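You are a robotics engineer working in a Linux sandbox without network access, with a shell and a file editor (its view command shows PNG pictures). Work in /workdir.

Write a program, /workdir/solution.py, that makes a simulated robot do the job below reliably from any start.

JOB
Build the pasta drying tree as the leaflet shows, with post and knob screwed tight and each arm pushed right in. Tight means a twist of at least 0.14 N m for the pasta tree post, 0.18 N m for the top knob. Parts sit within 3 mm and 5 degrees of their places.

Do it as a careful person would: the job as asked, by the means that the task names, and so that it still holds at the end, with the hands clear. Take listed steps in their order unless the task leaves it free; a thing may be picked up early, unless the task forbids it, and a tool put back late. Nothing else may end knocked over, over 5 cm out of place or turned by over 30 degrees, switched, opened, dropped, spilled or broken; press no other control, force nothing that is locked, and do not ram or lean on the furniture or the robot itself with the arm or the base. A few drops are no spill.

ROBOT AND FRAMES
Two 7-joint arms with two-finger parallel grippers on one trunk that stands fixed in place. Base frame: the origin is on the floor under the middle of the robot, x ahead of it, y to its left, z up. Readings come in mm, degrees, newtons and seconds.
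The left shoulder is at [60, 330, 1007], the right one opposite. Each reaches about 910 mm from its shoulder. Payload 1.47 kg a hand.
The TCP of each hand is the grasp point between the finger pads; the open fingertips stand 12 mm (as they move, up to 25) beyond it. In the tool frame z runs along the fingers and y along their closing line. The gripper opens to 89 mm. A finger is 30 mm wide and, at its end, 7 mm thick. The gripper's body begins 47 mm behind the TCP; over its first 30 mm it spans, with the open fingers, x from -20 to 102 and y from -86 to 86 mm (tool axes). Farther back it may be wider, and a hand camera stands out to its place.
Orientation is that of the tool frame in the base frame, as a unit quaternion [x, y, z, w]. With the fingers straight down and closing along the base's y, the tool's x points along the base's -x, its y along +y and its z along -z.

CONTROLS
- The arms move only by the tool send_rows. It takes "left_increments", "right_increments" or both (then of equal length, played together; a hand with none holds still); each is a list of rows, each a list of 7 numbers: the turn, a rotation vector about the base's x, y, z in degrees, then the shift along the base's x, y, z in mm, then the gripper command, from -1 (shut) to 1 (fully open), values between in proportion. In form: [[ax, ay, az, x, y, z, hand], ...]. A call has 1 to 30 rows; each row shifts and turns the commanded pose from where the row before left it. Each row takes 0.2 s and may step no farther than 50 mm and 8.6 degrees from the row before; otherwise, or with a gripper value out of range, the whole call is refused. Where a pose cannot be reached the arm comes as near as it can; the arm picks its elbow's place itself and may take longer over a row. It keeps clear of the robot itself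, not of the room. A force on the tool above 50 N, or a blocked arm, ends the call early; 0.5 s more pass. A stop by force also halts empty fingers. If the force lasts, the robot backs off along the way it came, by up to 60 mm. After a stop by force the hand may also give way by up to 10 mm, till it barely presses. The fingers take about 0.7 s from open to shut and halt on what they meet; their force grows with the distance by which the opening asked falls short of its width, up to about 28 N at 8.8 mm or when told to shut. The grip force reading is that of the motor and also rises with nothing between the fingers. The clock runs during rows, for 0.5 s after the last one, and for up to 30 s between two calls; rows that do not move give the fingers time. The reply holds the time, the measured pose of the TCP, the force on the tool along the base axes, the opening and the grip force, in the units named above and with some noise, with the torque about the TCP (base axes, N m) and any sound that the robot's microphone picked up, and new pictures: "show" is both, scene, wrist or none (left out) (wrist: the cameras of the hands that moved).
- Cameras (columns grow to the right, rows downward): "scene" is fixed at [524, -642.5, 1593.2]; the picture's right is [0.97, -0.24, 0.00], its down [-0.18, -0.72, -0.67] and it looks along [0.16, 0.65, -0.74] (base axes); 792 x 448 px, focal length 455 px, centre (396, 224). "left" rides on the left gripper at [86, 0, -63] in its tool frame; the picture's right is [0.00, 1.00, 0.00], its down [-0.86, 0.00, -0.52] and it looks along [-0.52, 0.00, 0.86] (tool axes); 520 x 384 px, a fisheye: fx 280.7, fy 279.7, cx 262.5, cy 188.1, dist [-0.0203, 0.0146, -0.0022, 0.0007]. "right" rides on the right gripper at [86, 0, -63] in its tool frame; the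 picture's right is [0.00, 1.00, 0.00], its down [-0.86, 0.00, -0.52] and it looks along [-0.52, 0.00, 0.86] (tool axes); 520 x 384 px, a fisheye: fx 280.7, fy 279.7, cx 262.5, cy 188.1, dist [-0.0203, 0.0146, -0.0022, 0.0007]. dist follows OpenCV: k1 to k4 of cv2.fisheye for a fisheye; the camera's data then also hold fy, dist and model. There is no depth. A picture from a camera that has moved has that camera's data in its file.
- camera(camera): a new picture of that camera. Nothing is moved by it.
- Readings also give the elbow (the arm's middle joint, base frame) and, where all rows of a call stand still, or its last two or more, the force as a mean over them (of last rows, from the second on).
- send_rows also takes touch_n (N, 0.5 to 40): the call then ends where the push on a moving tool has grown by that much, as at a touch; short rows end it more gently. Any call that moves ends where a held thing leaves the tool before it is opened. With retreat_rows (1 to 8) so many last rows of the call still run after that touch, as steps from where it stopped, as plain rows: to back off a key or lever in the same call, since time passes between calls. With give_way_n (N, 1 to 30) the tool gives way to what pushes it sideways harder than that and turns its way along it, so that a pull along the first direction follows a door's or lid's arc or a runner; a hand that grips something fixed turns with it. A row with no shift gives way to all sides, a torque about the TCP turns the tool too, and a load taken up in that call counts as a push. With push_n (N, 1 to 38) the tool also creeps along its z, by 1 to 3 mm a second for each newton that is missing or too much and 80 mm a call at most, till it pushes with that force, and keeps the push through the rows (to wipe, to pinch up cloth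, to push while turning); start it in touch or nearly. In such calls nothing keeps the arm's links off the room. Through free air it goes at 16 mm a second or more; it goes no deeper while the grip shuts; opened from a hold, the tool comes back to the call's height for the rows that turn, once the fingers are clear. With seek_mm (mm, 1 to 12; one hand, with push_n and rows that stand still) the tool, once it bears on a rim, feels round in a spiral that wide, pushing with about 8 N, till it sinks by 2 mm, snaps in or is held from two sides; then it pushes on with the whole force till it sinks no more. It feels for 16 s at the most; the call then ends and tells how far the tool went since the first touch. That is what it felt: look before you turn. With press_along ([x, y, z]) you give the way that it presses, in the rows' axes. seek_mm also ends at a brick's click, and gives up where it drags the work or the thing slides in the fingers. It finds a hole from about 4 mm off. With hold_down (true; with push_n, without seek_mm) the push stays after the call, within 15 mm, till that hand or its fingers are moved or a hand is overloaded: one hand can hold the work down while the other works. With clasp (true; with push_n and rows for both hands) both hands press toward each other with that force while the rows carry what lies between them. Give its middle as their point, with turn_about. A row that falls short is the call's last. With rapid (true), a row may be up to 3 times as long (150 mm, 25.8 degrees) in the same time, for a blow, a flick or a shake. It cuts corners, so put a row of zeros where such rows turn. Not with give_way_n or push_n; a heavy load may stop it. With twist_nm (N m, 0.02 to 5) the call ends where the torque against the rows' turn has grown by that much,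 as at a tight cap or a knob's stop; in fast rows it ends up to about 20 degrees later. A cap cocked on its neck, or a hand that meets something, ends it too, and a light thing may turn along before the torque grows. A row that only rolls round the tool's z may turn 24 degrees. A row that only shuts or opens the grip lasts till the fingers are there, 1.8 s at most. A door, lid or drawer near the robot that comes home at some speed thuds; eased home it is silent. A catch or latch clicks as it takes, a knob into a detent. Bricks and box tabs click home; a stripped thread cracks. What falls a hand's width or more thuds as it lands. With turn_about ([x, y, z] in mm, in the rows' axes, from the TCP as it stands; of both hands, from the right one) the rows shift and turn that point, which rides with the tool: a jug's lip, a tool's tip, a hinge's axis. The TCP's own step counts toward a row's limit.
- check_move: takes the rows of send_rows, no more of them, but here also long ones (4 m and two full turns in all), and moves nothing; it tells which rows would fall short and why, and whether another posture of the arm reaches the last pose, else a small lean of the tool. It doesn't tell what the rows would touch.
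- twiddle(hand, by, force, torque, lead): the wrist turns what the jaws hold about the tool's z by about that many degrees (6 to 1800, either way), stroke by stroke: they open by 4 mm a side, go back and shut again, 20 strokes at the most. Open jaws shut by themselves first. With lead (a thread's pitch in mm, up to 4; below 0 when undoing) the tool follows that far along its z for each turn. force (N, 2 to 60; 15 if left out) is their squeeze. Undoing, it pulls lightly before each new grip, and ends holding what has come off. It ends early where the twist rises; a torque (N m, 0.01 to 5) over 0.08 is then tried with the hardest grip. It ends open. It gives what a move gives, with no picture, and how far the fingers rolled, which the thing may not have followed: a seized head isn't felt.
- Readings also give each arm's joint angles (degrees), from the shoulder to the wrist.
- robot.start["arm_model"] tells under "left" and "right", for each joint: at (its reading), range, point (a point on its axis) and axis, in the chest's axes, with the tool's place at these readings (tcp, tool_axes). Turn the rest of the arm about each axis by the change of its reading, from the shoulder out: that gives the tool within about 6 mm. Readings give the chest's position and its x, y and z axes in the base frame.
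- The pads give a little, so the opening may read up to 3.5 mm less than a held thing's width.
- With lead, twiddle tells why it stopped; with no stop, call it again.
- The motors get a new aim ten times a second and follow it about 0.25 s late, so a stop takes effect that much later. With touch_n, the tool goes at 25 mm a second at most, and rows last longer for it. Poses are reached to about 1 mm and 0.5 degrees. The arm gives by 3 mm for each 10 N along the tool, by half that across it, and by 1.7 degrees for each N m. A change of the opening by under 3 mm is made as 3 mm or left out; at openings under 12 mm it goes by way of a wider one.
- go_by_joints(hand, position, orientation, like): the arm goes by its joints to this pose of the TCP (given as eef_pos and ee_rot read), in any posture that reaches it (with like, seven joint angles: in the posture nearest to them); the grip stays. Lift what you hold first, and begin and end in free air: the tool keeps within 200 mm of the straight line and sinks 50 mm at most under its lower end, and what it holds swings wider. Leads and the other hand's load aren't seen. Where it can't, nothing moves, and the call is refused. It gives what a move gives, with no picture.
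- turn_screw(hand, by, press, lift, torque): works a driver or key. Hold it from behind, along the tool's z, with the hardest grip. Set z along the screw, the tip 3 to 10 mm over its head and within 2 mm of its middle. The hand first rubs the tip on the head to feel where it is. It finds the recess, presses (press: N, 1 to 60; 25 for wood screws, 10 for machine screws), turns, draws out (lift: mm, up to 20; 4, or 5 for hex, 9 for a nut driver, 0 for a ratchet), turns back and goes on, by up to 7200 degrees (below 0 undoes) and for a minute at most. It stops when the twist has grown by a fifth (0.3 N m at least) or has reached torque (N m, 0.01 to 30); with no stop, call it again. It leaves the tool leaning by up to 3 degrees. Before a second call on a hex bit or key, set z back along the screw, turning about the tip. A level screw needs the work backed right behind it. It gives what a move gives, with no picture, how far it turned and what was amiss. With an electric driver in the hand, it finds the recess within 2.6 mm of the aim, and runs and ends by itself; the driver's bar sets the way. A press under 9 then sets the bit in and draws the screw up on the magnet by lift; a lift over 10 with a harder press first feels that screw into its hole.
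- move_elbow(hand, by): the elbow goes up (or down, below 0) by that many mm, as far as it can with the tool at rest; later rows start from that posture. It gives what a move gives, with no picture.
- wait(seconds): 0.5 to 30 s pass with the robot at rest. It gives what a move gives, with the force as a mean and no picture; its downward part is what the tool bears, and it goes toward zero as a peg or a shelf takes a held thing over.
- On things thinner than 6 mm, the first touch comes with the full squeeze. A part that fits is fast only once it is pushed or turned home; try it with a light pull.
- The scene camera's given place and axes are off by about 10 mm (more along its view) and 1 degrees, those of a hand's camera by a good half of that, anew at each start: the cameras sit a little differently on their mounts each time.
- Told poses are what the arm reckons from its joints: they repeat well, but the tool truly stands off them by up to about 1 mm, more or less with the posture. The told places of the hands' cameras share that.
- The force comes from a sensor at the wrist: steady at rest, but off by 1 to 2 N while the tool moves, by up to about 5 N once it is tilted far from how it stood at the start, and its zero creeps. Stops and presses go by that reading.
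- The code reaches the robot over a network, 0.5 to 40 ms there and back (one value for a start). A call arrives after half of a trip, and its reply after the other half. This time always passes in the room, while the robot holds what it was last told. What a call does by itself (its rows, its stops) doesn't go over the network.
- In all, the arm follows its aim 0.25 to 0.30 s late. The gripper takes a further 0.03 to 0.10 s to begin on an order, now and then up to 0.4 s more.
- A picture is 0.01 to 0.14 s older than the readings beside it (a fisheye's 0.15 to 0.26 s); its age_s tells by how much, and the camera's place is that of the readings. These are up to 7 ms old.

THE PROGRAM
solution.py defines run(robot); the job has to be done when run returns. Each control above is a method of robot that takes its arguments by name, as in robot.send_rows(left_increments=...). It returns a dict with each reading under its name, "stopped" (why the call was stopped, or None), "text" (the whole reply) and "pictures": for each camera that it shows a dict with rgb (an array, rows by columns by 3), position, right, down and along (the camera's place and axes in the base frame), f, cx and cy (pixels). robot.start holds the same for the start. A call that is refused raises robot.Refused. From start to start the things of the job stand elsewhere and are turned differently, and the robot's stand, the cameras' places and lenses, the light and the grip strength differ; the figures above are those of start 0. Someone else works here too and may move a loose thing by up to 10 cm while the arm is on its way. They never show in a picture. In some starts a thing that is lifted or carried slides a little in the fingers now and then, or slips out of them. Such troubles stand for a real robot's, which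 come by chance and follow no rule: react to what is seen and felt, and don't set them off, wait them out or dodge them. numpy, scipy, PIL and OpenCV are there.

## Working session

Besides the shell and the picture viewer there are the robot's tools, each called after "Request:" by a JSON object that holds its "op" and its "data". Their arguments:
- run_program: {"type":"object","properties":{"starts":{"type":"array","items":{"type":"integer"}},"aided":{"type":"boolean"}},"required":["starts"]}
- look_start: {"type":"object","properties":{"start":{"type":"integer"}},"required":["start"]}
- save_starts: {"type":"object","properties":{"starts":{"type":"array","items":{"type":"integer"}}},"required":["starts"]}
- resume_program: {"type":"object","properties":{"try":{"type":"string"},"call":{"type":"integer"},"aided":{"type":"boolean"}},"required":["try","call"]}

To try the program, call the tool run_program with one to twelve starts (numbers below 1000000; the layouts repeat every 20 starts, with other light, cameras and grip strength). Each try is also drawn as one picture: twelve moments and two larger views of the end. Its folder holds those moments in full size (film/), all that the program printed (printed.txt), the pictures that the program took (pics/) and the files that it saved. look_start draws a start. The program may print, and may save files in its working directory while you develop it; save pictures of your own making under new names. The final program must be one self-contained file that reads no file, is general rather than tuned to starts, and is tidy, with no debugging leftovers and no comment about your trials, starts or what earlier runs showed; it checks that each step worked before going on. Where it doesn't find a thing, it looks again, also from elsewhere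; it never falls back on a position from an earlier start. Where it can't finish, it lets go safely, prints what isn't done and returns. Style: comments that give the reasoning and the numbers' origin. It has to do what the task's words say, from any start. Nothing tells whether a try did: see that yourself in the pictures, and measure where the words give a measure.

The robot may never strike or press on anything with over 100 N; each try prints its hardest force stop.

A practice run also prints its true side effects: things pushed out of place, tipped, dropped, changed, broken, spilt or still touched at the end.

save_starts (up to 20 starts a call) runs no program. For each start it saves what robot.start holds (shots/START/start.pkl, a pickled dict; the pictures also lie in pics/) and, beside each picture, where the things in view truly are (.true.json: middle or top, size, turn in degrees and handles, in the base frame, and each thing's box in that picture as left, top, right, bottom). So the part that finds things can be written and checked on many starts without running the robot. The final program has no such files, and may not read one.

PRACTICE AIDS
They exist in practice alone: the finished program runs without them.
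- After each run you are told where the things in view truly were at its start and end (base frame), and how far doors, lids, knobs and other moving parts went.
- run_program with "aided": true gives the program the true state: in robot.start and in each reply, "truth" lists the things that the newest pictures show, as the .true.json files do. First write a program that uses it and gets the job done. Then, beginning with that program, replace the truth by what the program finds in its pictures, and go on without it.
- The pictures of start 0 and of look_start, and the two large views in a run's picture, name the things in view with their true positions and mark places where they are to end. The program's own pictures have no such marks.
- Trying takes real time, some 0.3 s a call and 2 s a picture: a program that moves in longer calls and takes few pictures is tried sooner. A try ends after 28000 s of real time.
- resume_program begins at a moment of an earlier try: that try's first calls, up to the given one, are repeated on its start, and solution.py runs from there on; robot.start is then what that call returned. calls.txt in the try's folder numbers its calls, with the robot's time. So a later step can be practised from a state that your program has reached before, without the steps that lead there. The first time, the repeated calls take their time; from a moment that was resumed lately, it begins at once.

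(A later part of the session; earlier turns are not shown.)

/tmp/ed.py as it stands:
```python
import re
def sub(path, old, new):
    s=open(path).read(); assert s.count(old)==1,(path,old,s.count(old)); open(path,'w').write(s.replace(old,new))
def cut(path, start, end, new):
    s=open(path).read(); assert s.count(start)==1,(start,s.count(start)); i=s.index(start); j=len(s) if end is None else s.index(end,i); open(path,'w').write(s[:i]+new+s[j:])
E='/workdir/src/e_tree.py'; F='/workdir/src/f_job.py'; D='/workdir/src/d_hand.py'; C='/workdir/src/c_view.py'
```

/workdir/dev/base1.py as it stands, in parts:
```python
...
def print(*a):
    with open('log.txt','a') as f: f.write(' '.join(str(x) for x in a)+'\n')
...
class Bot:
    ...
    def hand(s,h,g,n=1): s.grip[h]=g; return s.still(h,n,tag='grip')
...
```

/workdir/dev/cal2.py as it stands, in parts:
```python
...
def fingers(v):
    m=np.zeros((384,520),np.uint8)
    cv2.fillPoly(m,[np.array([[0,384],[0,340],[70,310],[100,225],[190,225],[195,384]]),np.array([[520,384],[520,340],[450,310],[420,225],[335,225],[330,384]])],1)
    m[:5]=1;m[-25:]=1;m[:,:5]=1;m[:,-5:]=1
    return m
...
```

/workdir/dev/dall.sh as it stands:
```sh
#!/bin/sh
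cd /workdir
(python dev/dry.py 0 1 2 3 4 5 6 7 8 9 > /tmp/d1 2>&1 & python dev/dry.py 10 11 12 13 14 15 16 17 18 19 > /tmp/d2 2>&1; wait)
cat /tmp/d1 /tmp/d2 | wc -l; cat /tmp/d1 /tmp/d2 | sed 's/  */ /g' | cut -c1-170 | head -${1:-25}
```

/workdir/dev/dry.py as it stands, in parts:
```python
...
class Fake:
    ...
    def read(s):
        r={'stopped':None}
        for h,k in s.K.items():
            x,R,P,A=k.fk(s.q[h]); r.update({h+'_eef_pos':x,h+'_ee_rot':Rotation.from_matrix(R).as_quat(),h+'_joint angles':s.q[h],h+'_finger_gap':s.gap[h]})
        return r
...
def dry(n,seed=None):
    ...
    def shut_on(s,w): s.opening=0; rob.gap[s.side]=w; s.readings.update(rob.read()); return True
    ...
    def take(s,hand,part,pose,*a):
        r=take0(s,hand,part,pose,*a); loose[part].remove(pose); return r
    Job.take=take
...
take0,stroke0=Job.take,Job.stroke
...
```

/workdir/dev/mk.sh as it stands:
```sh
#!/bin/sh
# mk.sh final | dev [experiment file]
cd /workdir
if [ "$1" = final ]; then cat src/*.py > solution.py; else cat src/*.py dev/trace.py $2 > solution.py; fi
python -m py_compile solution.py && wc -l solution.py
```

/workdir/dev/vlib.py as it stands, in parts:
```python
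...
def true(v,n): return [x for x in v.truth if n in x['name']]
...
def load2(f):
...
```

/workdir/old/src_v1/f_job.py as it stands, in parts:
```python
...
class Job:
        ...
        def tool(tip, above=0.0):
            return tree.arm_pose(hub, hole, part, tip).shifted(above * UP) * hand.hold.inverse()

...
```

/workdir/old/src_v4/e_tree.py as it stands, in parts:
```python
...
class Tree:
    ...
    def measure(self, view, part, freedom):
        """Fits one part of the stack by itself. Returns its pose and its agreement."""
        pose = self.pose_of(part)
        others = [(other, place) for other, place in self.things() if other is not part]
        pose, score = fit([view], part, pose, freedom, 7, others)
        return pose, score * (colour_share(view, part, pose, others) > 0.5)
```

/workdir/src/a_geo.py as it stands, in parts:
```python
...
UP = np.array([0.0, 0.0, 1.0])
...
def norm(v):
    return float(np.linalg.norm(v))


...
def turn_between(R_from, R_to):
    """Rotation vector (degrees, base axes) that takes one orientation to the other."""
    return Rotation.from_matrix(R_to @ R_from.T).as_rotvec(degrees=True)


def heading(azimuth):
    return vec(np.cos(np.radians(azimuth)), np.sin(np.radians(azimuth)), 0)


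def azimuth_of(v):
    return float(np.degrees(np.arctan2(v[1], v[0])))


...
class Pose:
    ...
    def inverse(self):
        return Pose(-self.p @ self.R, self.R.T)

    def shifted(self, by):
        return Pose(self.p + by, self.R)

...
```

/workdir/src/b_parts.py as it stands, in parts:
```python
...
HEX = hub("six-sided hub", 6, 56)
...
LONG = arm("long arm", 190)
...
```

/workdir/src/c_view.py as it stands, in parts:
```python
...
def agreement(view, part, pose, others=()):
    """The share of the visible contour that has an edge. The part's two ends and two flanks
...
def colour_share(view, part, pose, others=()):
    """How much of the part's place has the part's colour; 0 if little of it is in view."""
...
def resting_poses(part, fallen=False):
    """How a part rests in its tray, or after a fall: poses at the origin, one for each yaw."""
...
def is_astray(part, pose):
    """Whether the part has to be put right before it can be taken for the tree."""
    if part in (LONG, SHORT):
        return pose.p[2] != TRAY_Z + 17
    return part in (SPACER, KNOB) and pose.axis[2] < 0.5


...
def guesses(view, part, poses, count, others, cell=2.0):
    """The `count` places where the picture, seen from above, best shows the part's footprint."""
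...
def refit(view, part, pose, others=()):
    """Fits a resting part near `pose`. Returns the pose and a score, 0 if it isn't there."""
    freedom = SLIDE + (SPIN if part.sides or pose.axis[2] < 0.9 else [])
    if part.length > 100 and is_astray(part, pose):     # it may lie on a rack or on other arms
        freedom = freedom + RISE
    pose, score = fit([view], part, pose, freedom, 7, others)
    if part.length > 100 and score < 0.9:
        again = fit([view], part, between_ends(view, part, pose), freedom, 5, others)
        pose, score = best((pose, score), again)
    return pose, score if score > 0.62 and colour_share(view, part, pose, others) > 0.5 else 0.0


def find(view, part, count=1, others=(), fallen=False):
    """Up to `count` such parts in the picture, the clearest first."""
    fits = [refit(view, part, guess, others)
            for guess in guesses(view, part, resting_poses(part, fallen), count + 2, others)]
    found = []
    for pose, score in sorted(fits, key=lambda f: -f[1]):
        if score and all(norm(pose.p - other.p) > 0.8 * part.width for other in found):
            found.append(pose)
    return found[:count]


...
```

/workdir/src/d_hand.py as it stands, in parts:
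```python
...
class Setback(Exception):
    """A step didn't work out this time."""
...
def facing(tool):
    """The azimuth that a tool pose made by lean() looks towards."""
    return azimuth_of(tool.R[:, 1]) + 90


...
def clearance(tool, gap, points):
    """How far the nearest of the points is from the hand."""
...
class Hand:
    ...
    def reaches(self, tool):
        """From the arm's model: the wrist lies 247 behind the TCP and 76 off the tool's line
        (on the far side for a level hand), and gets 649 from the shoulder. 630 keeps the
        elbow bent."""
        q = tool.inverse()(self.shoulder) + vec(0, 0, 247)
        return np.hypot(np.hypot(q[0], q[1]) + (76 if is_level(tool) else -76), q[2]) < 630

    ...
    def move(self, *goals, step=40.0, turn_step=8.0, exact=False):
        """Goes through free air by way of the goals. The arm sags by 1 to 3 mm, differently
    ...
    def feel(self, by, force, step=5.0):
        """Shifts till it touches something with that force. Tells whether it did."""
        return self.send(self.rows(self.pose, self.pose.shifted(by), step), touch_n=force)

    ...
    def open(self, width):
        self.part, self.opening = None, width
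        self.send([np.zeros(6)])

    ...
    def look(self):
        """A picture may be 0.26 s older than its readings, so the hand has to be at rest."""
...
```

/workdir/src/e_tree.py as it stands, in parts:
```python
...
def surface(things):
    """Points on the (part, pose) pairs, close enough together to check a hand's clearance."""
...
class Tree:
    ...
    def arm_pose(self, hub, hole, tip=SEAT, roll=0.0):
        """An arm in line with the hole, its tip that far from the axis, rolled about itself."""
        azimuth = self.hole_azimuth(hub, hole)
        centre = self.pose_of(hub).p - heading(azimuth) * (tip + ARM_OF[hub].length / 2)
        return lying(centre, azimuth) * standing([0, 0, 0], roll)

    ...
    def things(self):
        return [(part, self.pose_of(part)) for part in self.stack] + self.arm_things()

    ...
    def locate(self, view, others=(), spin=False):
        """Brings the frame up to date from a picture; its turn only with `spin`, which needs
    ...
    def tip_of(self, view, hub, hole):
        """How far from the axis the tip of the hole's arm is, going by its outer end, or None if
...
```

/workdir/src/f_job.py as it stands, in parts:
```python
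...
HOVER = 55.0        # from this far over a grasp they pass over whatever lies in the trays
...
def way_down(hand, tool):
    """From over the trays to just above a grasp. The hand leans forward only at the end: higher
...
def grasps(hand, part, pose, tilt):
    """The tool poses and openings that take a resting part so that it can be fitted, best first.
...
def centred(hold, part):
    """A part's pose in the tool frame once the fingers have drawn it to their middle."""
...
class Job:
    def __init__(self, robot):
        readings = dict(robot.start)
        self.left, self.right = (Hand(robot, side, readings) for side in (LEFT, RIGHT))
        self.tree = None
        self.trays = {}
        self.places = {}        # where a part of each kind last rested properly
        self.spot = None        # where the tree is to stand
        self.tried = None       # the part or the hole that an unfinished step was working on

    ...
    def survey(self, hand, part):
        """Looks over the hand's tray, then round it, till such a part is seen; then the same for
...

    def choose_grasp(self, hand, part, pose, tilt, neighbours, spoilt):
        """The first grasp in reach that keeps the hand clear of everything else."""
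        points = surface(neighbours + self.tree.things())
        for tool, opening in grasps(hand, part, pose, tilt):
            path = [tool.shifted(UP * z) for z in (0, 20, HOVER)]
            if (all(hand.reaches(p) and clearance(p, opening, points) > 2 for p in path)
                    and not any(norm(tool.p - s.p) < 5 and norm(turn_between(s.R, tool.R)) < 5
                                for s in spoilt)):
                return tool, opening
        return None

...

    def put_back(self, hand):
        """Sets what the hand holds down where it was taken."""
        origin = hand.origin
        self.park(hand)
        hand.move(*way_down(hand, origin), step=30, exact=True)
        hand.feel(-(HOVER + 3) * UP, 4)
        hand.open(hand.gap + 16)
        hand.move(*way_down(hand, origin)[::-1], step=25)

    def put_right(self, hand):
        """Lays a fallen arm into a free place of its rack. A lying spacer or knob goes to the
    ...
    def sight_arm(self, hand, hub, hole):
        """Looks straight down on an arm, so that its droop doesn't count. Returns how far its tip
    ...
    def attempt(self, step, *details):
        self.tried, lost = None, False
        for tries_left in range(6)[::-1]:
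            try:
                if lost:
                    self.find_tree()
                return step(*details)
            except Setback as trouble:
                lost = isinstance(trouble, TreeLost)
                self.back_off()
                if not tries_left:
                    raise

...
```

View /workdir/v/a.png

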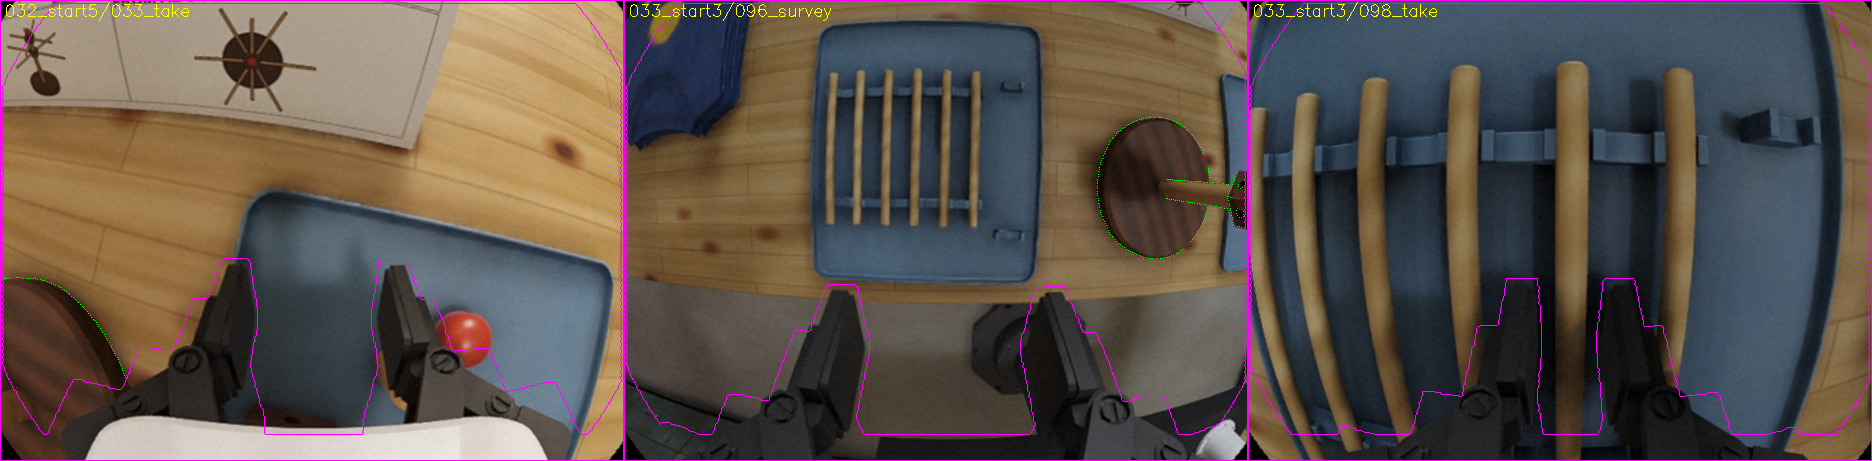

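```bash
cd /workdir && cat > dev/m3.py <<'EOF'
exec(open('/workdir/dev/vlib.py').read())
v=load2('runs/033_start3/096'); b=v.tree.things()
for g in guesses(v,LONG,resting_poses(LONG),8,b):
    p,s=refit(v,LONG,g,b); print(g.p,azimuth_of(g.axis),p.p,'%.1f %.2f %.2f'%(azimuth_of(p.axis),agreement(v,LONG,p),s))
print([x['centre'] for x in true(v,'long')])
for f in sorted(glob.glob('runs/0[23][23]_*/*sight_arm.pkl')):
    v=load2(f); t=v.tree; t.locate(v,spin=True)
    if not t.arms or v.side!='left': continue
    hole=min([h for g,h in t.arms if g is HEX],key=lambda h:norm(t.arm_pose(HEX,h).p-v.tool.p-80*heading(facing(v.tool))))
    if t.tip_of(v,HEX,hole) is None: print(f,hole,v.tool.p)
EOF
python dev/m3.py
```

```text
[686.   345.15 761.  ] 0.0 [685.46 344.85 761.  ] -1.1 1.00 1.00
[686.   415.15 761.  ] 0.0 [686.58 414.76 761.  ] -1.0 0.88 0.88
[688.   485.15 761.  ] 0.0 [687.82 484.87 761.  ] -1.0 1.00 1.00
[686.   381.15 761.  ] 0.0 [686.56 379.79 761.  ] -1.1 1.00 1.00
[684.   311.15 761.  ] 0.0 [683.83 309.9  761.  ] -1.0 0.52 0.00
[688.   449.15 761.  ] 0.0 [687.43 449.85 761.  ] -1.1 1.00 1.00
[496.   327.15 761.  ] 89.99999999999999 [496.63 326.15 761.  ] 89.9 0.29 0.00
[512.   361.15 761.  ] 89.99999999999999 [513.2  359.22 761.  ] 89.0 0.31 0.00
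[[687.0, 485.0, 761.0], [686.0, 450.0, 761.0], [686.0, 415.0, 761.0], [685.0, 380.0, 761.0], [685.0, 345.0, 761.0], [684.0, 310.0, 761.0]]
runs/032_start1/095_sight_arm.pkl 2 [559.3 -49.2 993.4]
runs/032_start1/099_sight_arm.pkl 2 [559.7 -50.  993.7]
```

```bash
cd /workdir && cat > /tmp/e4.py <<'EOF'
exec(open('/tmp/ed.py').read())
sub(C,'''    """Fits a resting part near `pose`. Returns the pose and a score, 0 if it isn't there."""''','''    """Fits a resting part near `pose`. Returns the pose and its agreement, 0 if the colour is wrong."""''')
sub(C,'return pose, score if score > 0.62 and colour_share(view, part, pose, others) > 0.5 else 0.0','return pose, score * (colour_share(view, part, pose, others) > 0.5)')
sub(C,'        if score and all(norm','        if score > 0.62 and all(norm')
cut(F,'    def choose_grasp(','    def put_back(','''    def failures(self, tool):
        return sum(norm(tool.p - other.p) < 5 and norm(turn_between(other.R, tool.R)) < 5
                   for other in self.grasps_tried)

    def choose_grasp(self, hand, part, pose, tilt, loose):
        """Of the grasps in reach that keep the hand clear of the other parts, the first among
        those tried least. Returns its tool pose and opening, or None."""
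        points = surface([thing for thing in loose if norm(thing[1].p - pose.p) > part.width]
                         + self.tree.things())
        for tool, opening in sorted(grasps(hand, part, pose, tilt), key=lambda g: self.failures(g[0])):
            path = [tool.shifted(UP * z) for z in (0, 20, HOVER)]
            if all(hand.reaches(p) and clearance(p, opening, points) > 2 for p in path):
                return tool, opening
        return None

    def pick(self, hand, part, tilt):
        """Takes such a part out of its tray, with the hand leaning that much."""
        for _ in range(8):
            poses, loose = self.survey(hand, part)
            options = [(pose, *grasp) for pose in poses
                       if (grasp := self.choose_grasp(hand, part, pose, tilt, loose))]
            if not options:
                continue
            pose, tool, hand.opening = min(options, key=lambda option: self.failures(option[1]))
            try:
                hand.move(*way_down(hand, tool))
                self.take(hand, part, pose, tilt, [thing for thing in loose if thing[1] is not pose])
            finally:
                self.grasps_tried.append(tool)
            hand.move(*way_down(hand, hand.pose.shifted(-HOVER * UP))[::-1], step=25)
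            if not is_astray(part, pose):
                self.places[part] = pose
                if hand.part:
                    return
            elif hand.part:
                self.put_right(hand)
        raise Setback(f"the {part.name} couldn't be picked up")

    def take(self, hand, part, pose, tilt, neighbours):
        """Someone may move the part meanwhile, so it is looked at again from just above and
        from between the fingers. Ends above it again, with it or without."""
        pose, score = refit(hand.look(), part, pose)
        grasp = score > 0.55 and self.choose_grasp(hand, part, pose, tilt, neighbours)
        if not grasp:
            return
        tool, hand.opening = grasp
        hand.move(tool.shifted(HOVER * UP), exact=True)
        if not hand.feel(-HOVER * UP, 4):
            hand.move(tool, exact=True)
            seen, score = refit(hand.look(), part, pose)
            if score > 0.45 and norm(seen.p - pose.p) < 3:
                hold = centred(hand.pose.inverse() * seen, part)
                if hand.shut_on(part.width) or is_astray(part, pose) and hand.gap > part.width:
                    hand.part, hand.hold, hand.origin = part, hold, hand.pose
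                else:
                    hand.open(grasp[1])
        hand.move(tool.shifted(HOVER * UP), step=12)

''')
sub(F,'''        points = surface([thing for thing in loose if norm(thing[1].p - pose.p) > part.width]
                         + self.tree.things())''','''        points = surface([thing for thing in loose if thing[1] is not pose] + self.tree.things())''')
sub(F,'''        self.tried = None       # the part''','''        self.grasps_tried = []
        self.tried = None       # the part''')
sub(F,'''        self.tried, lost = None, False
''','''        self.tried, self.grasps_tried, lost = None, [], False
''')
R='/workdir/dev/dry.py'
sub(R,'r=take0(s,hand,part,pose,*a); loose[part].remove(pose); return r','r=take0(s,hand,part,pose,*a); loose[part].remove(pose); return r')
EOF
python /tmp/e4.py && dev/mk.sh dev && dev/dall.sh 30 && grep -n "def survey" -A22 src/f_job.py | head -30
```

```text
1681 solution.py
6
5 finding the foot | sv 8 calibrate [ 62. 23. -45. 120. -76. -12. 88.]
7 the six-sided hub on the post | limit 2 take [ -19. 27. 24. 130. 144. 29. -173.] | speed -49 pick [-25. 18. 41. 132. 69. -0. -89.]
8 the post on the foot | limit 9 lower [ 17. 55. 5. 122. -1. -86. -4.]
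10 the post on the foot | err -1 rise [ 41. 22. -31. 113. -97. -16. 97.] | sv 7 rise [ 41. 22. -31. 113. -97. -16. 97.]
11 the post on the foot | sv 8 rise [ 43. 22. -32. 112. -97. -17. 97.]
14 the post on the foot | sv 10 rise [ 17. 19. -3. 120. -68. -8. 62.]
155:    def survey(self, hand, part):
156-        """Looks over the hand's tray, then round it, till such a part is seen; then the same for
157-        one that has fallen. Returns their poses, nearest to the tree first, and all loose parts."""
158-        kinds = (POST, LONG) if hand is self.left else (HEX, SQUARE, SPACER, KNOB, SHORT)
159-        views, built = [], self.tree.things()
160-
161-        def look_round():
162-            for dx, dy in ((0, 0), (-70, -130), (70, 110), (70, -130), (-70, 110)):
163-                spot = self.trays[hand] + vec(dx - 96, dy * hand.sign, 0)
164-                self.rise(hand)
165-                hand.move(Pose(at_height(spot, 1070), lean(0, 22)))
166-                views.append(hand.look())
167-                yield views[-1], False
168-            yield from ((view, True) for view in views)
169-
170-        for view, fallen in look_round():
171-            loose = [(kind, pose) for kind in kinds if self.missing(kind)
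172-                     for pose in find(view, kind, self.missing(kind), built, fallen and kind is part)]
173-            poses = [pose for kind, pose in loose if kind is part]
174-            if poses:
175-                return sorted(poses, key=lambda p: norm((p.p - self.tree.frame.p)[:2])), loose
176-        raise Setback(f"no {part.name} was found")
177-
```

Request:
{"op": "run_program", "data": {"starts": [0,4,7,8,9,10,11,12,13,14,15,16], "aided": true}}

```text
start 0: the program ran to its end; ended at 2296 s after 1842 calls; force stops 0; side effects: none; picture: runs/034_start0/film.png
truly, at the start (base frame, mm): pasta tree foot middle [699.0, 87.0, 761.0], turned -164.0 degrees; six-sided hub middle [596.0, -115.0, 757.0], turned -89.0 degrees; long drying arm middle [678.0, 526.0, 761.0], turned -1.0 degrees; long drying arm middle [677.0, 491.0, 761.0], turned -1.0 degrees; long drying arm middle [676.0, 456.0, 761.0], turned -1.0 degrees; long drying arm middle [676.0, 421.0, 761.0], turned -1.0 degrees; long drying arm middle [675.0, 386.0, 761.0], turned -1.0 degrees; long drying arm middle [674.0, 351.0, 761.0], turned -1.0 degrees; square hub middle [696.0, -113.0, 757.0], turned -89.0 degrees; short drying arm middle [632.0, -210.0, 761.0], turned 1.0 degrees; short drying arm middle [633.0, -245.0, 761.0], turned 1.0 degrees; short drying arm middle [634.0, -280.0, 761.0], turned 1.0 degrees; short drying arm middle [634.0, -315.0, 761.0], turned 1.0 degrees; spacer sleeve middle [791.0, -112.0, 766.0], turned -89.0 degrees; pasta tree post middle [673.0, 304.0, 766.0], turned -91.0 degrees; top knob middle [792.0, -202.0, 761.0], turned -89.0 degrees
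truly, at the end (base frame, mm): pasta tree foot middle [624.0, 51.0, 761.0], turned -164.0 degrees; six-sided hub middle [624.0, 51.0, 931.0], turned -62.0 degrees; long drying arm middle [518.0, 54.0, 928.0], turned -1.0 degrees; long drying arm middle [681.0, 141.0, 928.0], turned -122.0 degrees; long drying arm middle [673.0, -44.0, 928.0], turned -63.0 degrees; long drying arm middle [730.0, 45.0, 928.0], turned -4.0 degrees; long drying arm middle [574.0, 144.0, 928.0], turned -62.0 degrees; long drying arm middle [569.0, -40.0, 928.0], turned 59.0 degrees; square hub middle [625.0, 51.0, 1002.0], turned -92.0 degrees; short drying arm middle [703.0, 48.0, 1000.0], turned -2.0 degrees; short drying arm middle [629.0, 129.0, 999.0], turned 87.0 degrees; short drying arm middle [622.0, -28.0, 1000.0], turned 88.0 degrees; short drying arm middle [546.0, 53.0, 999.0], turned -2.0 degrees; spacer sleeve middle [625.0, 51.0, 967.0], turned -13.0 degrees; pasta tree post middle [624.0, 51.0, 898.0], turned -106.0 degrees; top knob middle [624.0, 51.0, 1032.0], turned -81.0 degrees

start 4: the program ran to its end; ended at 1675 s after 1279 calls; force stops 0; side effects: none; picture: runs/034_start4/film.png
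truly, at the start (base frame, mm): pasta tree foot middle [705.0, 92.0, 761.0], turned -74.0 degrees; six-sided hub middle [592.0, -128.0, 757.0], turned -89.0 degrees; long drying arm middle [680.0, 542.0, 761.0], turned 1.0 degrees; long drying arm middle [680.0, 507.0, 761.0], turned 1.0 degrees; long drying arm middle [681.0, 472.0, 761.0], turned 1.0 degrees; long drying arm middle [681.0, 437.0, 761.0], turned 1.0 degrees; long drying arm middle [682.0, 402.0, 761.0], turned 1.0 degrees; long drying arm middle [683.0, 367.0, 761.0], turned 1.0 degrees; square hub middle [692.0, -127.0, 757.0], turned -89.0 degrees; short drying arm middle [628.0, -224.0, 761.0], turned 1.0 degrees; short drying arm middle [628.0, -259.0, 761.0], turned 1.0 degrees; short drying arm middle [628.0, -294.0, 761.0], turned 1.0 degrees; short drying arm middle [629.0, -329.0, 761.0], turned 1.0 degrees; spacer sleeve middle [787.0, -126.0, 766.0], turned -89.0 degrees; pasta tree post middle [683.0, 321.0, 766.0], turned -89.0 degrees; top knob middle [788.0, -216.0, 761.0], turned -89.0 degrees
truly, at the end (base frame, mm): pasta tree foot middle [641.0, 45.0, 761.0], turned -65.0 degrees; six-sided hub middle [641.0, 45.0, 931.0], turned -60.0 degrees; long drying arm middle [535.0, 45.0, 928.0], turned 0.0 degrees; long drying arm middle [589.0, 137.0, 928.0], turned -60.0 degrees; long drying arm middle [695.0, 137.0, 928.0], turned -121.0 degrees; long drying arm middle [589.0, -47.0, 928.0], turned 60.0 degrees; long drying arm middle [694.0, -47.0, 927.0], turned -60.0 degrees; long drying arm middle [747.0, 43.0, 928.0], turned -2.0 degrees; square hub middle [641.0, 45.0, 1002.0], turned -90.0 degrees; short drying arm middle [720.0, 46.0, 999.0], turned 1.0 degrees; short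 drying arm middle [643.0, 124.0, 999.0], turned 89.0 degrees; short drying arm middle [641.0, -37.0, 999.0], turned 90.0 degrees; short drying arm middle [563.0, 45.0, 999.0], turned 0.0 degrees; spacer sleeve middle [641.0, 45.0, 967.0], turned -74.0 degrees; pasta tree post middle [641.0, 45.0, 898.0], turned -98.0 degrees; top knob middle [641.0, 45.0, 1032.0], turned -75.0 degrees

start 7: the program ran to its end; ended at 1551 s after 1162 calls; force stops 0; side effects: none; picture: runs/034_start7/film.png
truly, at the start (base frame, mm): pasta tree foot middle [681.0, -13.0, 761.0], turned -21.0 degrees; six-sided hub middle [588.0, -231.0, 757.0], turned -89.0 degrees; long drying arm middle [673.0, 425.0, 761.0], turned 0.0 degrees; long drying arm middle [673.0, 390.0, 761.0], turned 0.0 degrees; long drying arm middle [673.0, 355.0, 761.0], turned 0.0 degrees; long drying arm middle [673.0, 320.0, 761.0], turned 0.0 degrees; long drying arm middle [673.0, 285.0, 761.0], turned 0.0 degrees; long drying arm middle [672.0, 250.0, 761.0], turned 0.0 degrees; square hub middle [688.0, -230.0, 757.0], turned -89.0 degrees; short drying arm middle [624.0, -326.0, 761.0], turned 1.0 degrees; short drying arm middle [624.0, -361.0, 761.0], turned 1.0 degrees; short drying arm middle [624.0, -396.0, 761.0], turned 1.0 degrees; short drying arm middle [625.0, -431.0, 761.0], turned 1.0 degrees; spacer sleeve middle [783.0, -229.0, 766.0], turned -89.0 degrees; pasta tree post middle [672.0, 204.0, 766.0], turned -90.0 degrees; top knob middle [784.0, -319.0, 761.0], turned -89.0 degrees
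truly, at the end (base frame, mm): pasta tree foot middle [640.0, 38.0, 761.0], turned -20.0 degrees; six-sided hub middle [641.0, 38.0, 931.0], turned -60.0 degrees; long drying arm middle [535.0, 38.0, 928.0], turned 0.0 degrees; long drying arm middle [587.0, 130.0, 928.0], turned -59.0 degrees; long drying arm middle [588.0, -54.0, 928.0], turned 61.0 degrees; long drying arm middle [694.0, 130.0, 928.0], turned -120.0 degrees; long drying arm middle [697.0, -52.0, 928.0], turned -58.0 degrees; long drying arm middle [747.0, 36.0, 928.0], turned -2.0 degrees; square hub middle [640.0, 39.0, 1002.0], turned -90.0 degrees; short drying arm middle [719.0, 39.0, 999.0], turned 1.0 degrees; short drying arm middle [642.0, 117.0, 999.0], turned 89.0 degrees; short drying arm middle [640.0, -40.0, 999.0], turned 90.0 degrees; short drying arm middle [562.0, 39.0, 999.0], turned 0.0 degrees; spacer sleeve middle [640.0, 39.0, 967.0], turned -65.0 degrees; pasta tree post middle [640.0, 38.0, 898.0], turned -115.0 degrees; top knob middle [640.0, 38.0, 1032.0], turned -66.0 degrees

start 8: the program ran to its end; ended at 1525 s after 1143 calls; force stops 0; side effects: none; picture: runs/034_start8/film.png
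truly, at the start (base frame, mm): pasta tree foot middle [641.0, 103.0, 761.0], turned 57.0 degrees; six-sided hub middle [586.0, -128.0, 757.0], turned -87.0 degrees; long drying arm middle [670.0, 540.0, 761.0], turned 3.0 degrees; long drying arm middle [672.0, 505.0, 761.0], turned 3.0 degrees; long drying arm middle [674.0, 470.0, 761.0], turned 3.0 degrees; long drying arm middle [676.0, 435.0, 761.0], turned 3.0 degrees; long drying arm middle [678.0, 400.0, 761.0], turned 3.0 degrees; long drying arm middle [680.0, 365.0, 761.0], turned 3.0 degrees; square hub middle [686.0, -124.0, 757.0], turned -87.0 degrees; short drying arm middle [625.0, -222.0, 761.0], turned 3.0 degrees; short drying arm middle [627.0, -257.0, 761.0], turned 3.0 degrees; short drying arm middle [629.0, -292.0, 761.0], turned 3.0 degrees; short drying arm middle [630.0, -327.0, 761.0], turned 3.0 degrees; spacer sleeve middle [781.0, -119.0, 766.0], turned -87.0 degrees; pasta tree post middle [683.0, 319.0, 766.0], turned -86.0 degrees; top knob middle [785.0, -209.0, 761.0], turned -87.0 degrees
truly, at the end (base frame, mm): pasta tree foot middle [640.0, 42.0, 761.0], turned 55.0 degrees; six-sided hub middle [640.0, 43.0, 931.0], turned -59.0 degrees; long drying arm middle [534.0, 42.0, 928.0], turned 1.0 degrees; long drying arm middle [587.0, 135.0, 928.0], turned -60.0 degrees; long drying arm middle [589.0, -50.0, 928.0], turned 61.0 degrees; long drying arm middle [694.0, 135.0, 928.0], turned -121.0 degrees; long drying arm middle [694.0, -48.0, 928.0], turned -59.0 degrees; long drying arm middle [746.0, 46.0, 928.0], turned 2.0 degrees; square hub middle [640.0, 43.0, 1002.0], turned -89.0 degrees; short drying arm middle [719.0, 45.0, 999.0], turned 1.0 degrees; short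 drying arm middle [638.0, 121.0, 999.0], turned 91.0 degrees; short drying arm middle [641.0, -36.0, 999.0], turned 91.0 degrees; short drying arm middle [561.0, 41.0, 999.0], turned 1.0 degrees; spacer sleeve middle [640.0, 43.0, 967.0], turned -71.0 degrees; pasta tree post middle [640.0, 42.0, 898.0], turned -110.0 degrees; top knob middle [640.0, 42.0, 1032.0], turned -72.0 degrees

start 9: the program ran to its end; ended at 921 s after 613 calls; force stops 0; side effects: none; picture: runs/034_start9/film.png
truly, at the start (base frame, mm): pasta tree foot middle [716.0, 64.0, 761.0], turned -102.0 degrees; six-sided hub middle [632.0, -170.0, 757.0], turned -88.0 degrees; long drying arm middle [735.0, 463.0, 761.0], turned 0.0 degrees; long drying arm middle [736.0, 428.0, 761.0], turned 0.0 degrees; long drying arm middle [736.0, 393.0, 761.0], turned 0.0 degrees; long drying arm middle [736.0, 358.0, 761.0], turned 0.0 degrees; long drying arm middle [736.0, 323.0, 761.0], turned 0.0 degrees; long drying arm middle [736.0, 288.0, 761.0], turned 0.0 degrees; square hub middle [732.0, -166.0, 757.0], turned -88.0 degrees; short drying arm middle [670.0, -264.0, 761.0], turned 2.0 degrees; short drying arm middle [671.0, -299.0, 761.0], turned 2.0 degrees; short drying arm middle [673.0, -334.0, 761.0], turned 2.0 degrees; short drying arm middle [674.0, -369.0, 761.0], turned 2.0 degrees; spacer sleeve middle [827.0, -163.0, 766.0], turned -88.0 degrees; pasta tree post middle [737.0, 241.0, 766.0], turned -90.0 degrees; top knob middle [830.0, -253.0, 761.0], turned -88.0 degrees
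truly, at the end (base frame, mm): pasta tree foot middle [650.0, 42.0, 761.0], turned -110.0 degrees; six-sided hub middle [633.0, -171.0, 757.0], turned -90.0 degrees; long drying arm middle [735.0, 462.0, 761.0], turned 0.0 degrees; long drying arm middle [736.0, 427.0, 761.0], turned 0.0 degrees; long drying arm middle [736.0, 392.0, 761.0], turned 0.0 degrees; long drying arm middle [736.0, 357.0, 761.0], turned 0.0 degrees; long drying arm middle [736.0, 322.0, 761.0], turned 0.0 degrees; long drying arm middle [736.0, 287.0, 761.0], turned 0.0 degrees; square hub middle [732.0, -166.0, 757.0], turned -88.0 degrees; short drying arm middle [670.0, -264.0, 761.0], turned 2.0 degrees; short drying arm middle [671.0, -299.0, 761.0], turned 2.0 degrees; short drying arm middle [673.0, -334.0, 761.0], turned 2.0 degrees; short drying arm middle [674.0, -369.0, 761.0], turned 2.0 degrees; spacer sleeve middle [827.0, -163.0, 766.0], turned -88.0 degrees; pasta tree post middle [650.0, 42.0, 902.0], turned -136.0 degrees; top knob middle [830.0, -253.0, 761.0], turned -88.0 degrees
Gave up: the six-sided hub didn't go on. Not done: the six-sided hub on the post, the spacer on the post, the square hub on the post, the knob on the post, the hubs in line, the knob tight, the tree turned for the arms, long arm 1, long arm 2, long arm 3, long arm 4, long arm 5, long arm 6, short arm 1, short arm 2, short arm 3, short arm 4

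start 10: the program ran to its end; ended at 239 s after 176 calls; force stops 0; side effects: none; picture: runs/034_start10/film.png
truly, at the start (base frame, mm): pasta tree foot middle [667.0, 53.0, 761.0], turned 169.0 degrees; six-sided hub middle [598.0, -159.0, 757.0], turned -93.0 degrees; long drying arm middle [685.0, 480.0, 761.0], turned -1.0 degrees; long drying arm middle [685.0, 445.0, 761.0], turned -1.0 degrees; long drying arm middle [685.0, 410.0, 761.0], turned -1.0 degrees; long drying arm middle [684.0, 375.0, 761.0], turned -1.0 degrees; long drying arm middle [684.0, 340.0, 761.0], turned -1.0 degrees; long drying arm middle [684.0, 305.0, 761.0], turned -1.0 degrees; square hub middle [698.0, -165.0, 757.0], turned -93.0 degrees; short drying arm middle [627.0, -256.0, 761.0], turned -3.0 degrees; short drying arm middle [625.0, -291.0, 761.0], turned -3.0 degrees; short drying arm middle [623.0, -326.0, 761.0], turned -3.0 degrees; short drying arm middle [621.0, -361.0, 761.0], turned -3.0 degrees; spacer sleeve middle [793.0, -170.0, 766.0], turned -93.0 degrees; pasta tree post middle [683.0, 259.0, 766.0], turned -91.0 degrees; top knob middle [787.0, -260.0, 761.0], turned -93.0 degrees
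truly, at the end (base frame, mm): pasta tree foot middle [690.0, 178.0, 768.0], turned 173.0 degrees; six-sided hub middle [598.0, -159.0, 757.0], turned -93.0 degrees; long drying arm middle [687.0, 527.0, 761.0], turned 0.0 degrees; long drying arm middle [687.0, 491.0, 761.0], turned 0.0 degrees; long drying arm middle [687.0, 456.0, 761.0], turned 0.0 degrees; long drying arm middle [687.0, 421.0, 761.0], turned 0.0 degrees; long drying arm middle [687.0, 386.0, 761.0], turned 0.0 degrees; long drying arm middle [687.0, 351.0, 761.0], turned 0.0 degrees; square hub middle [698.0, -165.0, 757.0], turned -93.0 degrees; short drying arm middle [627.0, -256.0, 761.0], turned -3.0 degrees; short drying arm middle [625.0, -291.0, 761.0], turned -3.0 degrees; short drying arm middle [623.0, -326.0, 761.0], turned -3.0 degrees; short drying arm middle [621.0, -361.0, 761.0], turned -3.0 degrees; spacer sleeve middle [793.0, -170.0, 766.0], turned -93.0 degrees; pasta tree post middle [685.0, 253.0, 794.0], turned -91.0 degrees; top knob middle [787.0, -260.0, 761.0], turned -93.0 degrees
Gave up: the tree isn't where it was. Not done: the post on the foot, the post tight, the tree in reach, the six-sided hub on the post, the spacer on the post, the square hub on the post, the knob on the post, the hubs in line, the knob tight, the tree turned for the arms, long arm 1, long arm 2, long arm 3, long arm 4, long arm 5, long arm 6, short arm 1, short arm 2, short arm 3, short arm 4

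start 11: the program ran to its end; ended at 1883 s after 1434 calls; force stops 0; side effects: none; picture: runs/034_start11/film.png
truly, at the start (base frame, mm): pasta tree foot middle [666.0, 52.0, 761.0], turned 95.0 degrees; six-sided hub middle [596.0, -164.0, 757.0], turned -91.0 degrees; long drying arm middle [676.0, 485.0, 761.0], turned 0.0 degrees; long drying arm middle [676.0, 450.0, 761.0], turned 0.0 degrees; long drying arm middle [676.0, 415.0, 761.0], turned 0.0 degrees; long drying arm middle [676.0, 380.0, 761.0], turned 0.0 degrees; long drying arm middle [676.0, 345.0, 761.0], turned 0.0 degrees; long drying arm middle [676.0, 310.0, 761.0], turned 0.0 degrees; square hub middle [696.0, -166.0, 757.0], turned -91.0 degrees; short drying arm middle [629.0, -260.0, 761.0], turned -1.0 degrees; short drying arm middle [628.0, -295.0, 761.0], turned -1.0 degrees; short drying arm middle [627.0, -330.0, 761.0], turned -1.0 degrees; short drying arm middle [626.0, -365.0, 761.0], turned -1.0 degrees; spacer sleeve middle [791.0, -168.0, 766.0], turned -91.0 degrees; pasta tree post middle [676.0, 264.0, 766.0], turned -90.0 degrees; top knob middle [789.0, -258.0, 761.0], turned -91.0 degrees
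truly, at the end (base frame, mm): pasta tree foot middle [643.0, 39.0, 761.0], turned 92.0 degrees; six-sided hub middle [643.0, 39.0, 931.0], turned -38.0 degrees; long drying arm middle [545.0, -1.0, 928.0], turned 22.0 degrees; long drying arm middle [560.0, 105.0, 928.0], turned -39.0 degrees; long drying arm middle [629.0, -66.0, 928.0], turned 82.0 degrees; long drying arm middle [659.0, 144.0, 928.0], turned -99.0 degrees; long drying arm middle [741.0, 81.0, 928.0], turned 23.0 degrees; long drying arm middle [725.0, -28.0, 928.0], turned -39.0 degrees; square hub middle [643.0, 39.0, 1002.0], turned -68.0 degrees; short drying arm middle [715.0, 71.0, 1000.0], turned 24.0 degrees; short drying arm middle [629.0, -295.0, 761.0], turned -2.0 degrees; short drying arm middle [628.0, -330.0, 761.0], turned -2.0 degrees; short drying arm middle [626.0, -366.0, 761.0], turned -1.0 degrees; spacer sleeve middle [643.0, 39.0, 967.0], turned -49.0 degrees; pasta tree post middle [643.0, 39.0, 898.0], turned -93.0 degrees; top knob middle [643.0, 39.0, 1032.0], turned -52.0 degrees
Gave up: a short arm isn't seen to be right in. Not done: short arm 1, short arm 2, short arm 3, short arm 4

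start 12: the program ran to its end; ended at 1490 s after 1140 calls; force stops 0; side effects: none; picture: runs/034_start12/film.png
truly, at the start (base frame, mm): pasta tree foot middle [711.0, -57.0, 761.0], turned 174.0 degrees; six-sided hub middle [637.0, -271.0, 757.0], turned -89.0 degrees; long drying arm middle [734.0, 380.0, 761.0], turned 1.0 degrees; long drying arm middle [734.0, 345.0, 761.0], turned 1.0 degrees; long drying arm middle [735.0, 310.0, 761.0], turned 1.0 degrees; long drying arm middle [735.0, 275.0, 761.0], turned 1.0 degrees; long drying arm middle [735.0, 240.0, 761.0], turned 1.0 degrees; long drying arm middle [736.0, 205.0, 761.0], turned 1.0 degrees; square hub middle [737.0, -270.0, 757.0], turned -89.0 degrees; short drying arm middle [673.0, -366.0, 761.0], turned 1.0 degrees; short drying arm middle [673.0, -401.0, 761.0], turned 1.0 degrees; short drying arm middle [673.0, -436.0, 761.0], turned 1.0 degrees; short drying arm middle [674.0, -471.0, 761.0], turned 1.0 degrees; spacer sleeve middle [832.0, -269.0, 766.0], turned -89.0 degrees; pasta tree post middle [736.0, 158.0, 766.0], turned -89.0 degrees; top knob middle [833.0, -359.0, 761.0], turned -89.0 degrees
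truly, at the end (base frame, mm): pasta tree foot middle [658.0, 3.0, 761.0], turned -176.0 degrees; six-sided hub middle [658.0, 3.0, 931.0], turned -59.0 degrees; long drying arm middle [552.0, 1.0, 928.0], turned 2.0 degrees; long drying arm middle [603.0, 94.0, 928.0], turned -59.0 degrees; long drying arm middle [608.0, -90.0, 928.0], turned 62.0 degrees; long drying arm middle [710.0, 96.0, 927.0], turned -119.0 degrees; long drying arm middle [712.0, -88.0, 928.0], turned -60.0 degrees; long drying arm middle [764.0, 3.0, 927.0], turned 0.0 degrees; square hub middle [658.0, 3.0, 1002.0], turned -89.0 degrees; short drying arm middle [737.0, 4.0, 999.0], turned 0.0 degrees; short drying arm middle [657.0, 82.0, 999.0], turned 91.0 degrees; short drying arm middle [660.0, -75.0, 1000.0], turned 91.0 degrees; short drying arm middle [580.0, 3.0, 999.0], turned 1.0 degrees; spacer sleeve middle [658.0, 3.0, 967.0], turned -63.0 degrees; pasta tree post middle [658.0, 3.0, 898.0], turned -107.0 degrees; top knob middle [658.0, 3.0, 1032.0], turned -63.0 degrees

start 13: the program ran to its end; ended at 1901 s after 1461 calls; force stops 0; side effects: none; picture: runs/034_start13/film.png
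truly, at the start (base frame, mm): pasta tree foot middle [719.0, 98.0, 761.0], turned -170.0 degrees; six-sided hub middle [647.0, -102.0, 757.0], turned -95.0 degrees; long drying arm middle [731.0, 532.0, 761.0], turned -2.0 degrees; long drying arm middle [730.0, 497.0, 761.0], turned -2.0 degrees; long drying arm middle [729.0, 462.0, 761.0], turned -2.0 degrees; long drying arm middle [728.0, 427.0, 761.0], turned -2.0 degrees; long drying arm middle [727.0, 392.0, 761.0], turned -2.0 degrees; long drying arm middle [726.0, 357.0, 761.0], turned -2.0 degrees; square hub middle [746.0, -110.0, 757.0], turned -95.0 degrees; short drying arm middle [674.0, -200.0, 761.0], turned -5.0 degrees; short drying arm middle [671.0, -235.0, 761.0], turned -5.0 degrees; short drying arm middle [668.0, -270.0, 761.0], turned -5.0 degrees; short drying arm middle [665.0, -305.0, 761.0], turned -5.0 degrees; spacer sleeve middle [841.0, -118.0, 766.0], turned -95.0 degrees; pasta tree post middle [724.0, 311.0, 766.0], turned -92.0 degrees; top knob middle [834.0, -207.0, 761.0], turned -95.0 degrees
truly, at the end (base frame, mm): pasta tree foot middle [656.0, 71.0, 761.0], turned 173.0 degrees; six-sided hub middle [657.0, 70.0, 931.0], turned -60.0 degrees; long drying arm middle [550.0, 71.0, 928.0], turned 0.0 degrees; long drying arm middle [604.0, 162.0, 928.0], turned -60.0 degrees; long drying arm middle [605.0, -22.0, 928.0], turned 61.0 degrees; long drying arm middle [711.0, 162.0, 928.0], turned -121.0 degrees; long drying arm middle [763.0, 67.0, 928.0], turned -2.0 degrees; long drying arm middle [711.0, -21.0, 928.0], turned -59.0 degrees; square hub middle [657.0, 71.0, 1002.0], turned -90.0 degrees; short drying arm middle [657.0, 150.0, 999.0], turned 90.0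 degrees; short drying arm middle [735.0, 70.0, 999.0], turned -2.0 degrees; short drying arm middle [656.0, -8.0, 999.0], turned 90.0 degrees; short drying arm middle [578.0, 71.0, 999.0], turned 0.0 degrees; spacer sleeve middle [656.0, 71.0, 967.0], turned -76.0 degrees; pasta tree post middle [656.0, 71.0, 898.0], turned -122.0 degrees; top knob middle [656.0, 71.0, 1032.0], turned -78.0 degrees

start 14: the program ran to its end; ended at 1905 s after 1453 calls; force stops 0; side effects: none; picture: runs/034_start14/film.png
truly, at the start (base frame, mm): pasta tree foot middle [679.0, 59.0, 761.0], turned 102.0 degrees; six-sided hub middle [595.0, -165.0, 757.0], turned -90.0 degrees; long drying arm middle [687.0, 488.0, 761.0], turned 1.0 degrees; long drying arm middle [688.0, 453.0, 761.0], turned 1.0 degrees; long drying arm middle [689.0, 418.0, 761.0], turned 1.0 degrees; long drying arm middle [689.0, 383.0, 761.0], turned 1.0 degrees; long drying arm middle [690.0, 348.0, 761.0], turned 1.0 degrees; long drying arm middle [691.0, 313.0, 761.0], turned 1.0 degrees; square hub middle [695.0, -165.0, 757.0], turned -90.0 degrees; short drying arm middle [630.0, -261.0, 761.0], turned 0.0 degrees; short drying arm middle [630.0, -296.0, 761.0], turned 0.0 degrees; short drying arm middle [630.0, -331.0, 761.0], turned 0.0 degrees; short drying arm middle [630.0, -366.0, 761.0], turned 0.0 degrees; spacer sleeve middle [790.0, -165.0, 766.0], turned -90.0 degrees; pasta tree post middle [692.0, 267.0, 766.0], turned -89.0 degrees; top knob middle [790.0, -255.0, 761.0], turned -90.0 degrees
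truly, at the end (base frame, mm): pasta tree foot middle [645.0, 37.0, 761.0], turned 102.0 degrees; six-sided hub middle [645.0, 36.0, 931.0], turned -49.0 degrees; long drying arm middle [540.0, 17.0, 928.0], turned 10.0 degrees; long drying arm middle [576.0, 117.0, 928.0], turned -50.0 degrees; long drying arm middle [609.0, -64.0, 928.0], turned 70.0 degrees; long drying arm middle [680.0, 136.0, 928.0], turned -110.0 degrees; long drying arm middle [713.0, -45.0, 928.0], turned -50.0 degrees; long drying arm middle [750.0, 54.0, 927.0], turned 10.0 degrees; square hub middle [645.0, 36.0, 1002.0], turned -78.0 degrees; short drying arm middle [631.0, -261.0, 761.0], turned 0.0 degrees; short drying arm middle [630.0, -296.0, 761.0], turned 0.0 degrees; short drying arm middle [722.0, 54.0, 999.0], turned 14.0 degrees; short drying arm middle [631.0, -366.0, 761.0], turned 0.0 degrees; spacer sleeve middle [645.0, 36.0, 967.0], turned -60.0 degrees; pasta tree post middle [645.0, 37.0, 898.0], turned -100.0 degrees; top knob middle [645.0, 37.0, 1032.0], turned -61.0 degrees
Gave up: a short arm isn't seen to be right in. Not done: short arm 1, short arm 2, short arm 3, short arm 4

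start 15: the program ran to its end; ended at 1750 s after 1346 calls; force stops 0; side effects: none; picture: runs/034_start15/film.png
truly, at the start (base frame, mm): pasta tree foot middle [723.0, 46.0, 761.0], turned -76.0 degrees; six-sided hub middle [583.0, -182.0, 757.0], turned -88.0 degrees; long drying arm middle [679.0, 468.0, 761.0], turned -2.0 degrees; long drying arm middle [678.0, 433.0, 761.0], turned -2.0 degrees; long drying arm middle [677.0, 398.0, 761.0], turned -2.0 degrees; long drying arm middle [675.0, 363.0, 761.0], turned -2.0 degrees; long drying arm middle [674.0, 328.0, 761.0], turned -2.0 degrees; long drying arm middle [673.0, 293.0, 761.0], turned -2.0 degrees; square hub middle [683.0, -178.0, 757.0], turned -88.0 degrees; short drying arm middle [621.0, -276.0, 761.0], turned 2.0 degrees; short drying arm middle [622.0, -311.0, 761.0], turned 2.0 degrees; short drying arm middle [623.0, -346.0, 761.0], turned 2.0 degrees; short drying arm middle [625.0, -381.0, 761.0], turned 2.0 degrees; spacer sleeve middle [778.0, -175.0, 766.0], turned -88.0 degrees; pasta tree post middle [672.0, 247.0, 766.0], turned -92.0 degrees; top knob middle [781.0, -265.0, 761.0], turned -88.0 degrees
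truly, at the end (base frame, mm): pasta tree foot middle [643.0, 45.0, 761.0], turned -65.0 degrees; six-sided hub middle [643.0, 45.0, 931.0], turned -49.0 degrees; long drying arm middle [539.0, 24.0, 928.0], turned 11.0 degrees; long drying arm middle [609.0, -56.0, 928.0], turned 72.0 degrees; long drying arm middle [573.0, 125.0, 928.0], turned -49.0 degrees; long drying arm middle [677.0, 145.0, 928.0], turned -109.0 degrees; long drying arm middle [712.0, -35.0, 928.0], turned -49.0 degrees; long drying arm middle [747.0, 67.0, 928.0], turned 12.0 degrees; square hub middle [643.0, 44.0, 1002.0], turned -79.0 degrees; short drying arm middle [720.0, 61.0, 999.0], turned 13.0 degrees; short drying arm middle [622.0, -311.0, 761.0], turned 2.0 degrees; short drying arm middle [624.0, -346.0, 761.0], turned 2.0 degrees; short drying arm middle [625.0, -381.0, 761.0], turned 2.0 degrees; spacer sleeve middle [643.0, 44.0, 967.0], turned -3.0 degrees; pasta tree post middle [643.0, 45.0, 898.0], turned -90.0 degrees; top knob middle [643.0, 45.0, 1032.0], turned -68.0 degrees
Gave up: a short arm isn't seen to be right in. Not done: short arm 1, short arm 2, short arm 3, short arm 4

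start 16: the program ran to its end; ended at 1998 s after 1550 calls; force stops 0; side effects: none; picture: runs/034_start16/film.png
truly, at the start (base frame, mm): pasta tree foot middle [720.0, 64.0, 761.0], turned -101.0 degrees; six-sided hub middle [595.0, -165.0, 757.0], turned -90.0 degrees; long drying arm middle [693.0, 474.0, 761.0], turned -2.0 degrees; long drying arm middle [692.0, 439.0, 761.0], turned -2.0 degrees; long drying arm middle [691.0, 404.0, 761.0], turned -2.0 degrees; long drying arm middle [690.0, 369.0, 761.0], turned -2.0 degrees; long drying arm middle [689.0, 334.0, 761.0], turned -2.0 degrees; long drying arm middle [688.0, 299.0, 761.0], turned -2.0 degrees; square hub middle [695.0, -165.0, 757.0], turned -90.0 degrees; short drying arm middle [630.0, -261.0, 761.0], turned 0.0 degrees; short drying arm middle [630.0, -296.0, 761.0], turned 0.0 degrees; short drying arm middle [630.0, -331.0, 761.0], turned 0.0 degrees; short drying arm middle [630.0, -366.0, 761.0], turned 0.0 degrees; spacer sleeve middle [790.0, -165.0, 766.0], turned -90.0 degrees; pasta tree post middle [687.0, 253.0, 766.0], turned -92.0 degrees; top knob middle [790.0, -255.0, 761.0], turned -90.0 degrees
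truly, at the end (base frame, mm): pasta tree foot middle [641.0, 42.0, 761.0], turned -91.0 degrees; six-sided hub middle [641.0, 42.0, 931.0], turned -60.0 degrees; long drying arm middle [535.0, 43.0, 928.0], turned 0.0 degrees; long drying arm middle [589.0, 134.0, 928.0], turned -61.0 degrees; long drying arm middle [588.0, -50.0, 928.0], turned 60.0 degrees; long drying arm middle [748.0, 41.0, 927.0], turned -1.0 degrees; long drying arm middle [693.0, -50.0, 927.0], turned -61.0 degrees; long drying arm middle [696.0, 133.0, 928.0], turned -122.0 degrees; square hub middle [641.0, 42.0, 1002.0], turned -90.0 degrees; short drying arm middle [719.0, 42.0, 1000.0], turned -1.0 degrees; short drying arm middle [641.0, 121.0, 999.0], turned 89.0 degrees; short drying arm middle [641.0, -36.0, 999.0], turned 90.0 degrees; short drying arm middle [562.0, 42.0, 999.0], turned 0.0 degrees; spacer sleeve middle [641.0, 42.0, 967.0], turned -74.0 degrees; pasta tree post middle [641.0, 42.0, 898.0], turned -99.0 degrees; top knob middle [641.0, 42.0, 1032.0], turned -76.0 degrees
```

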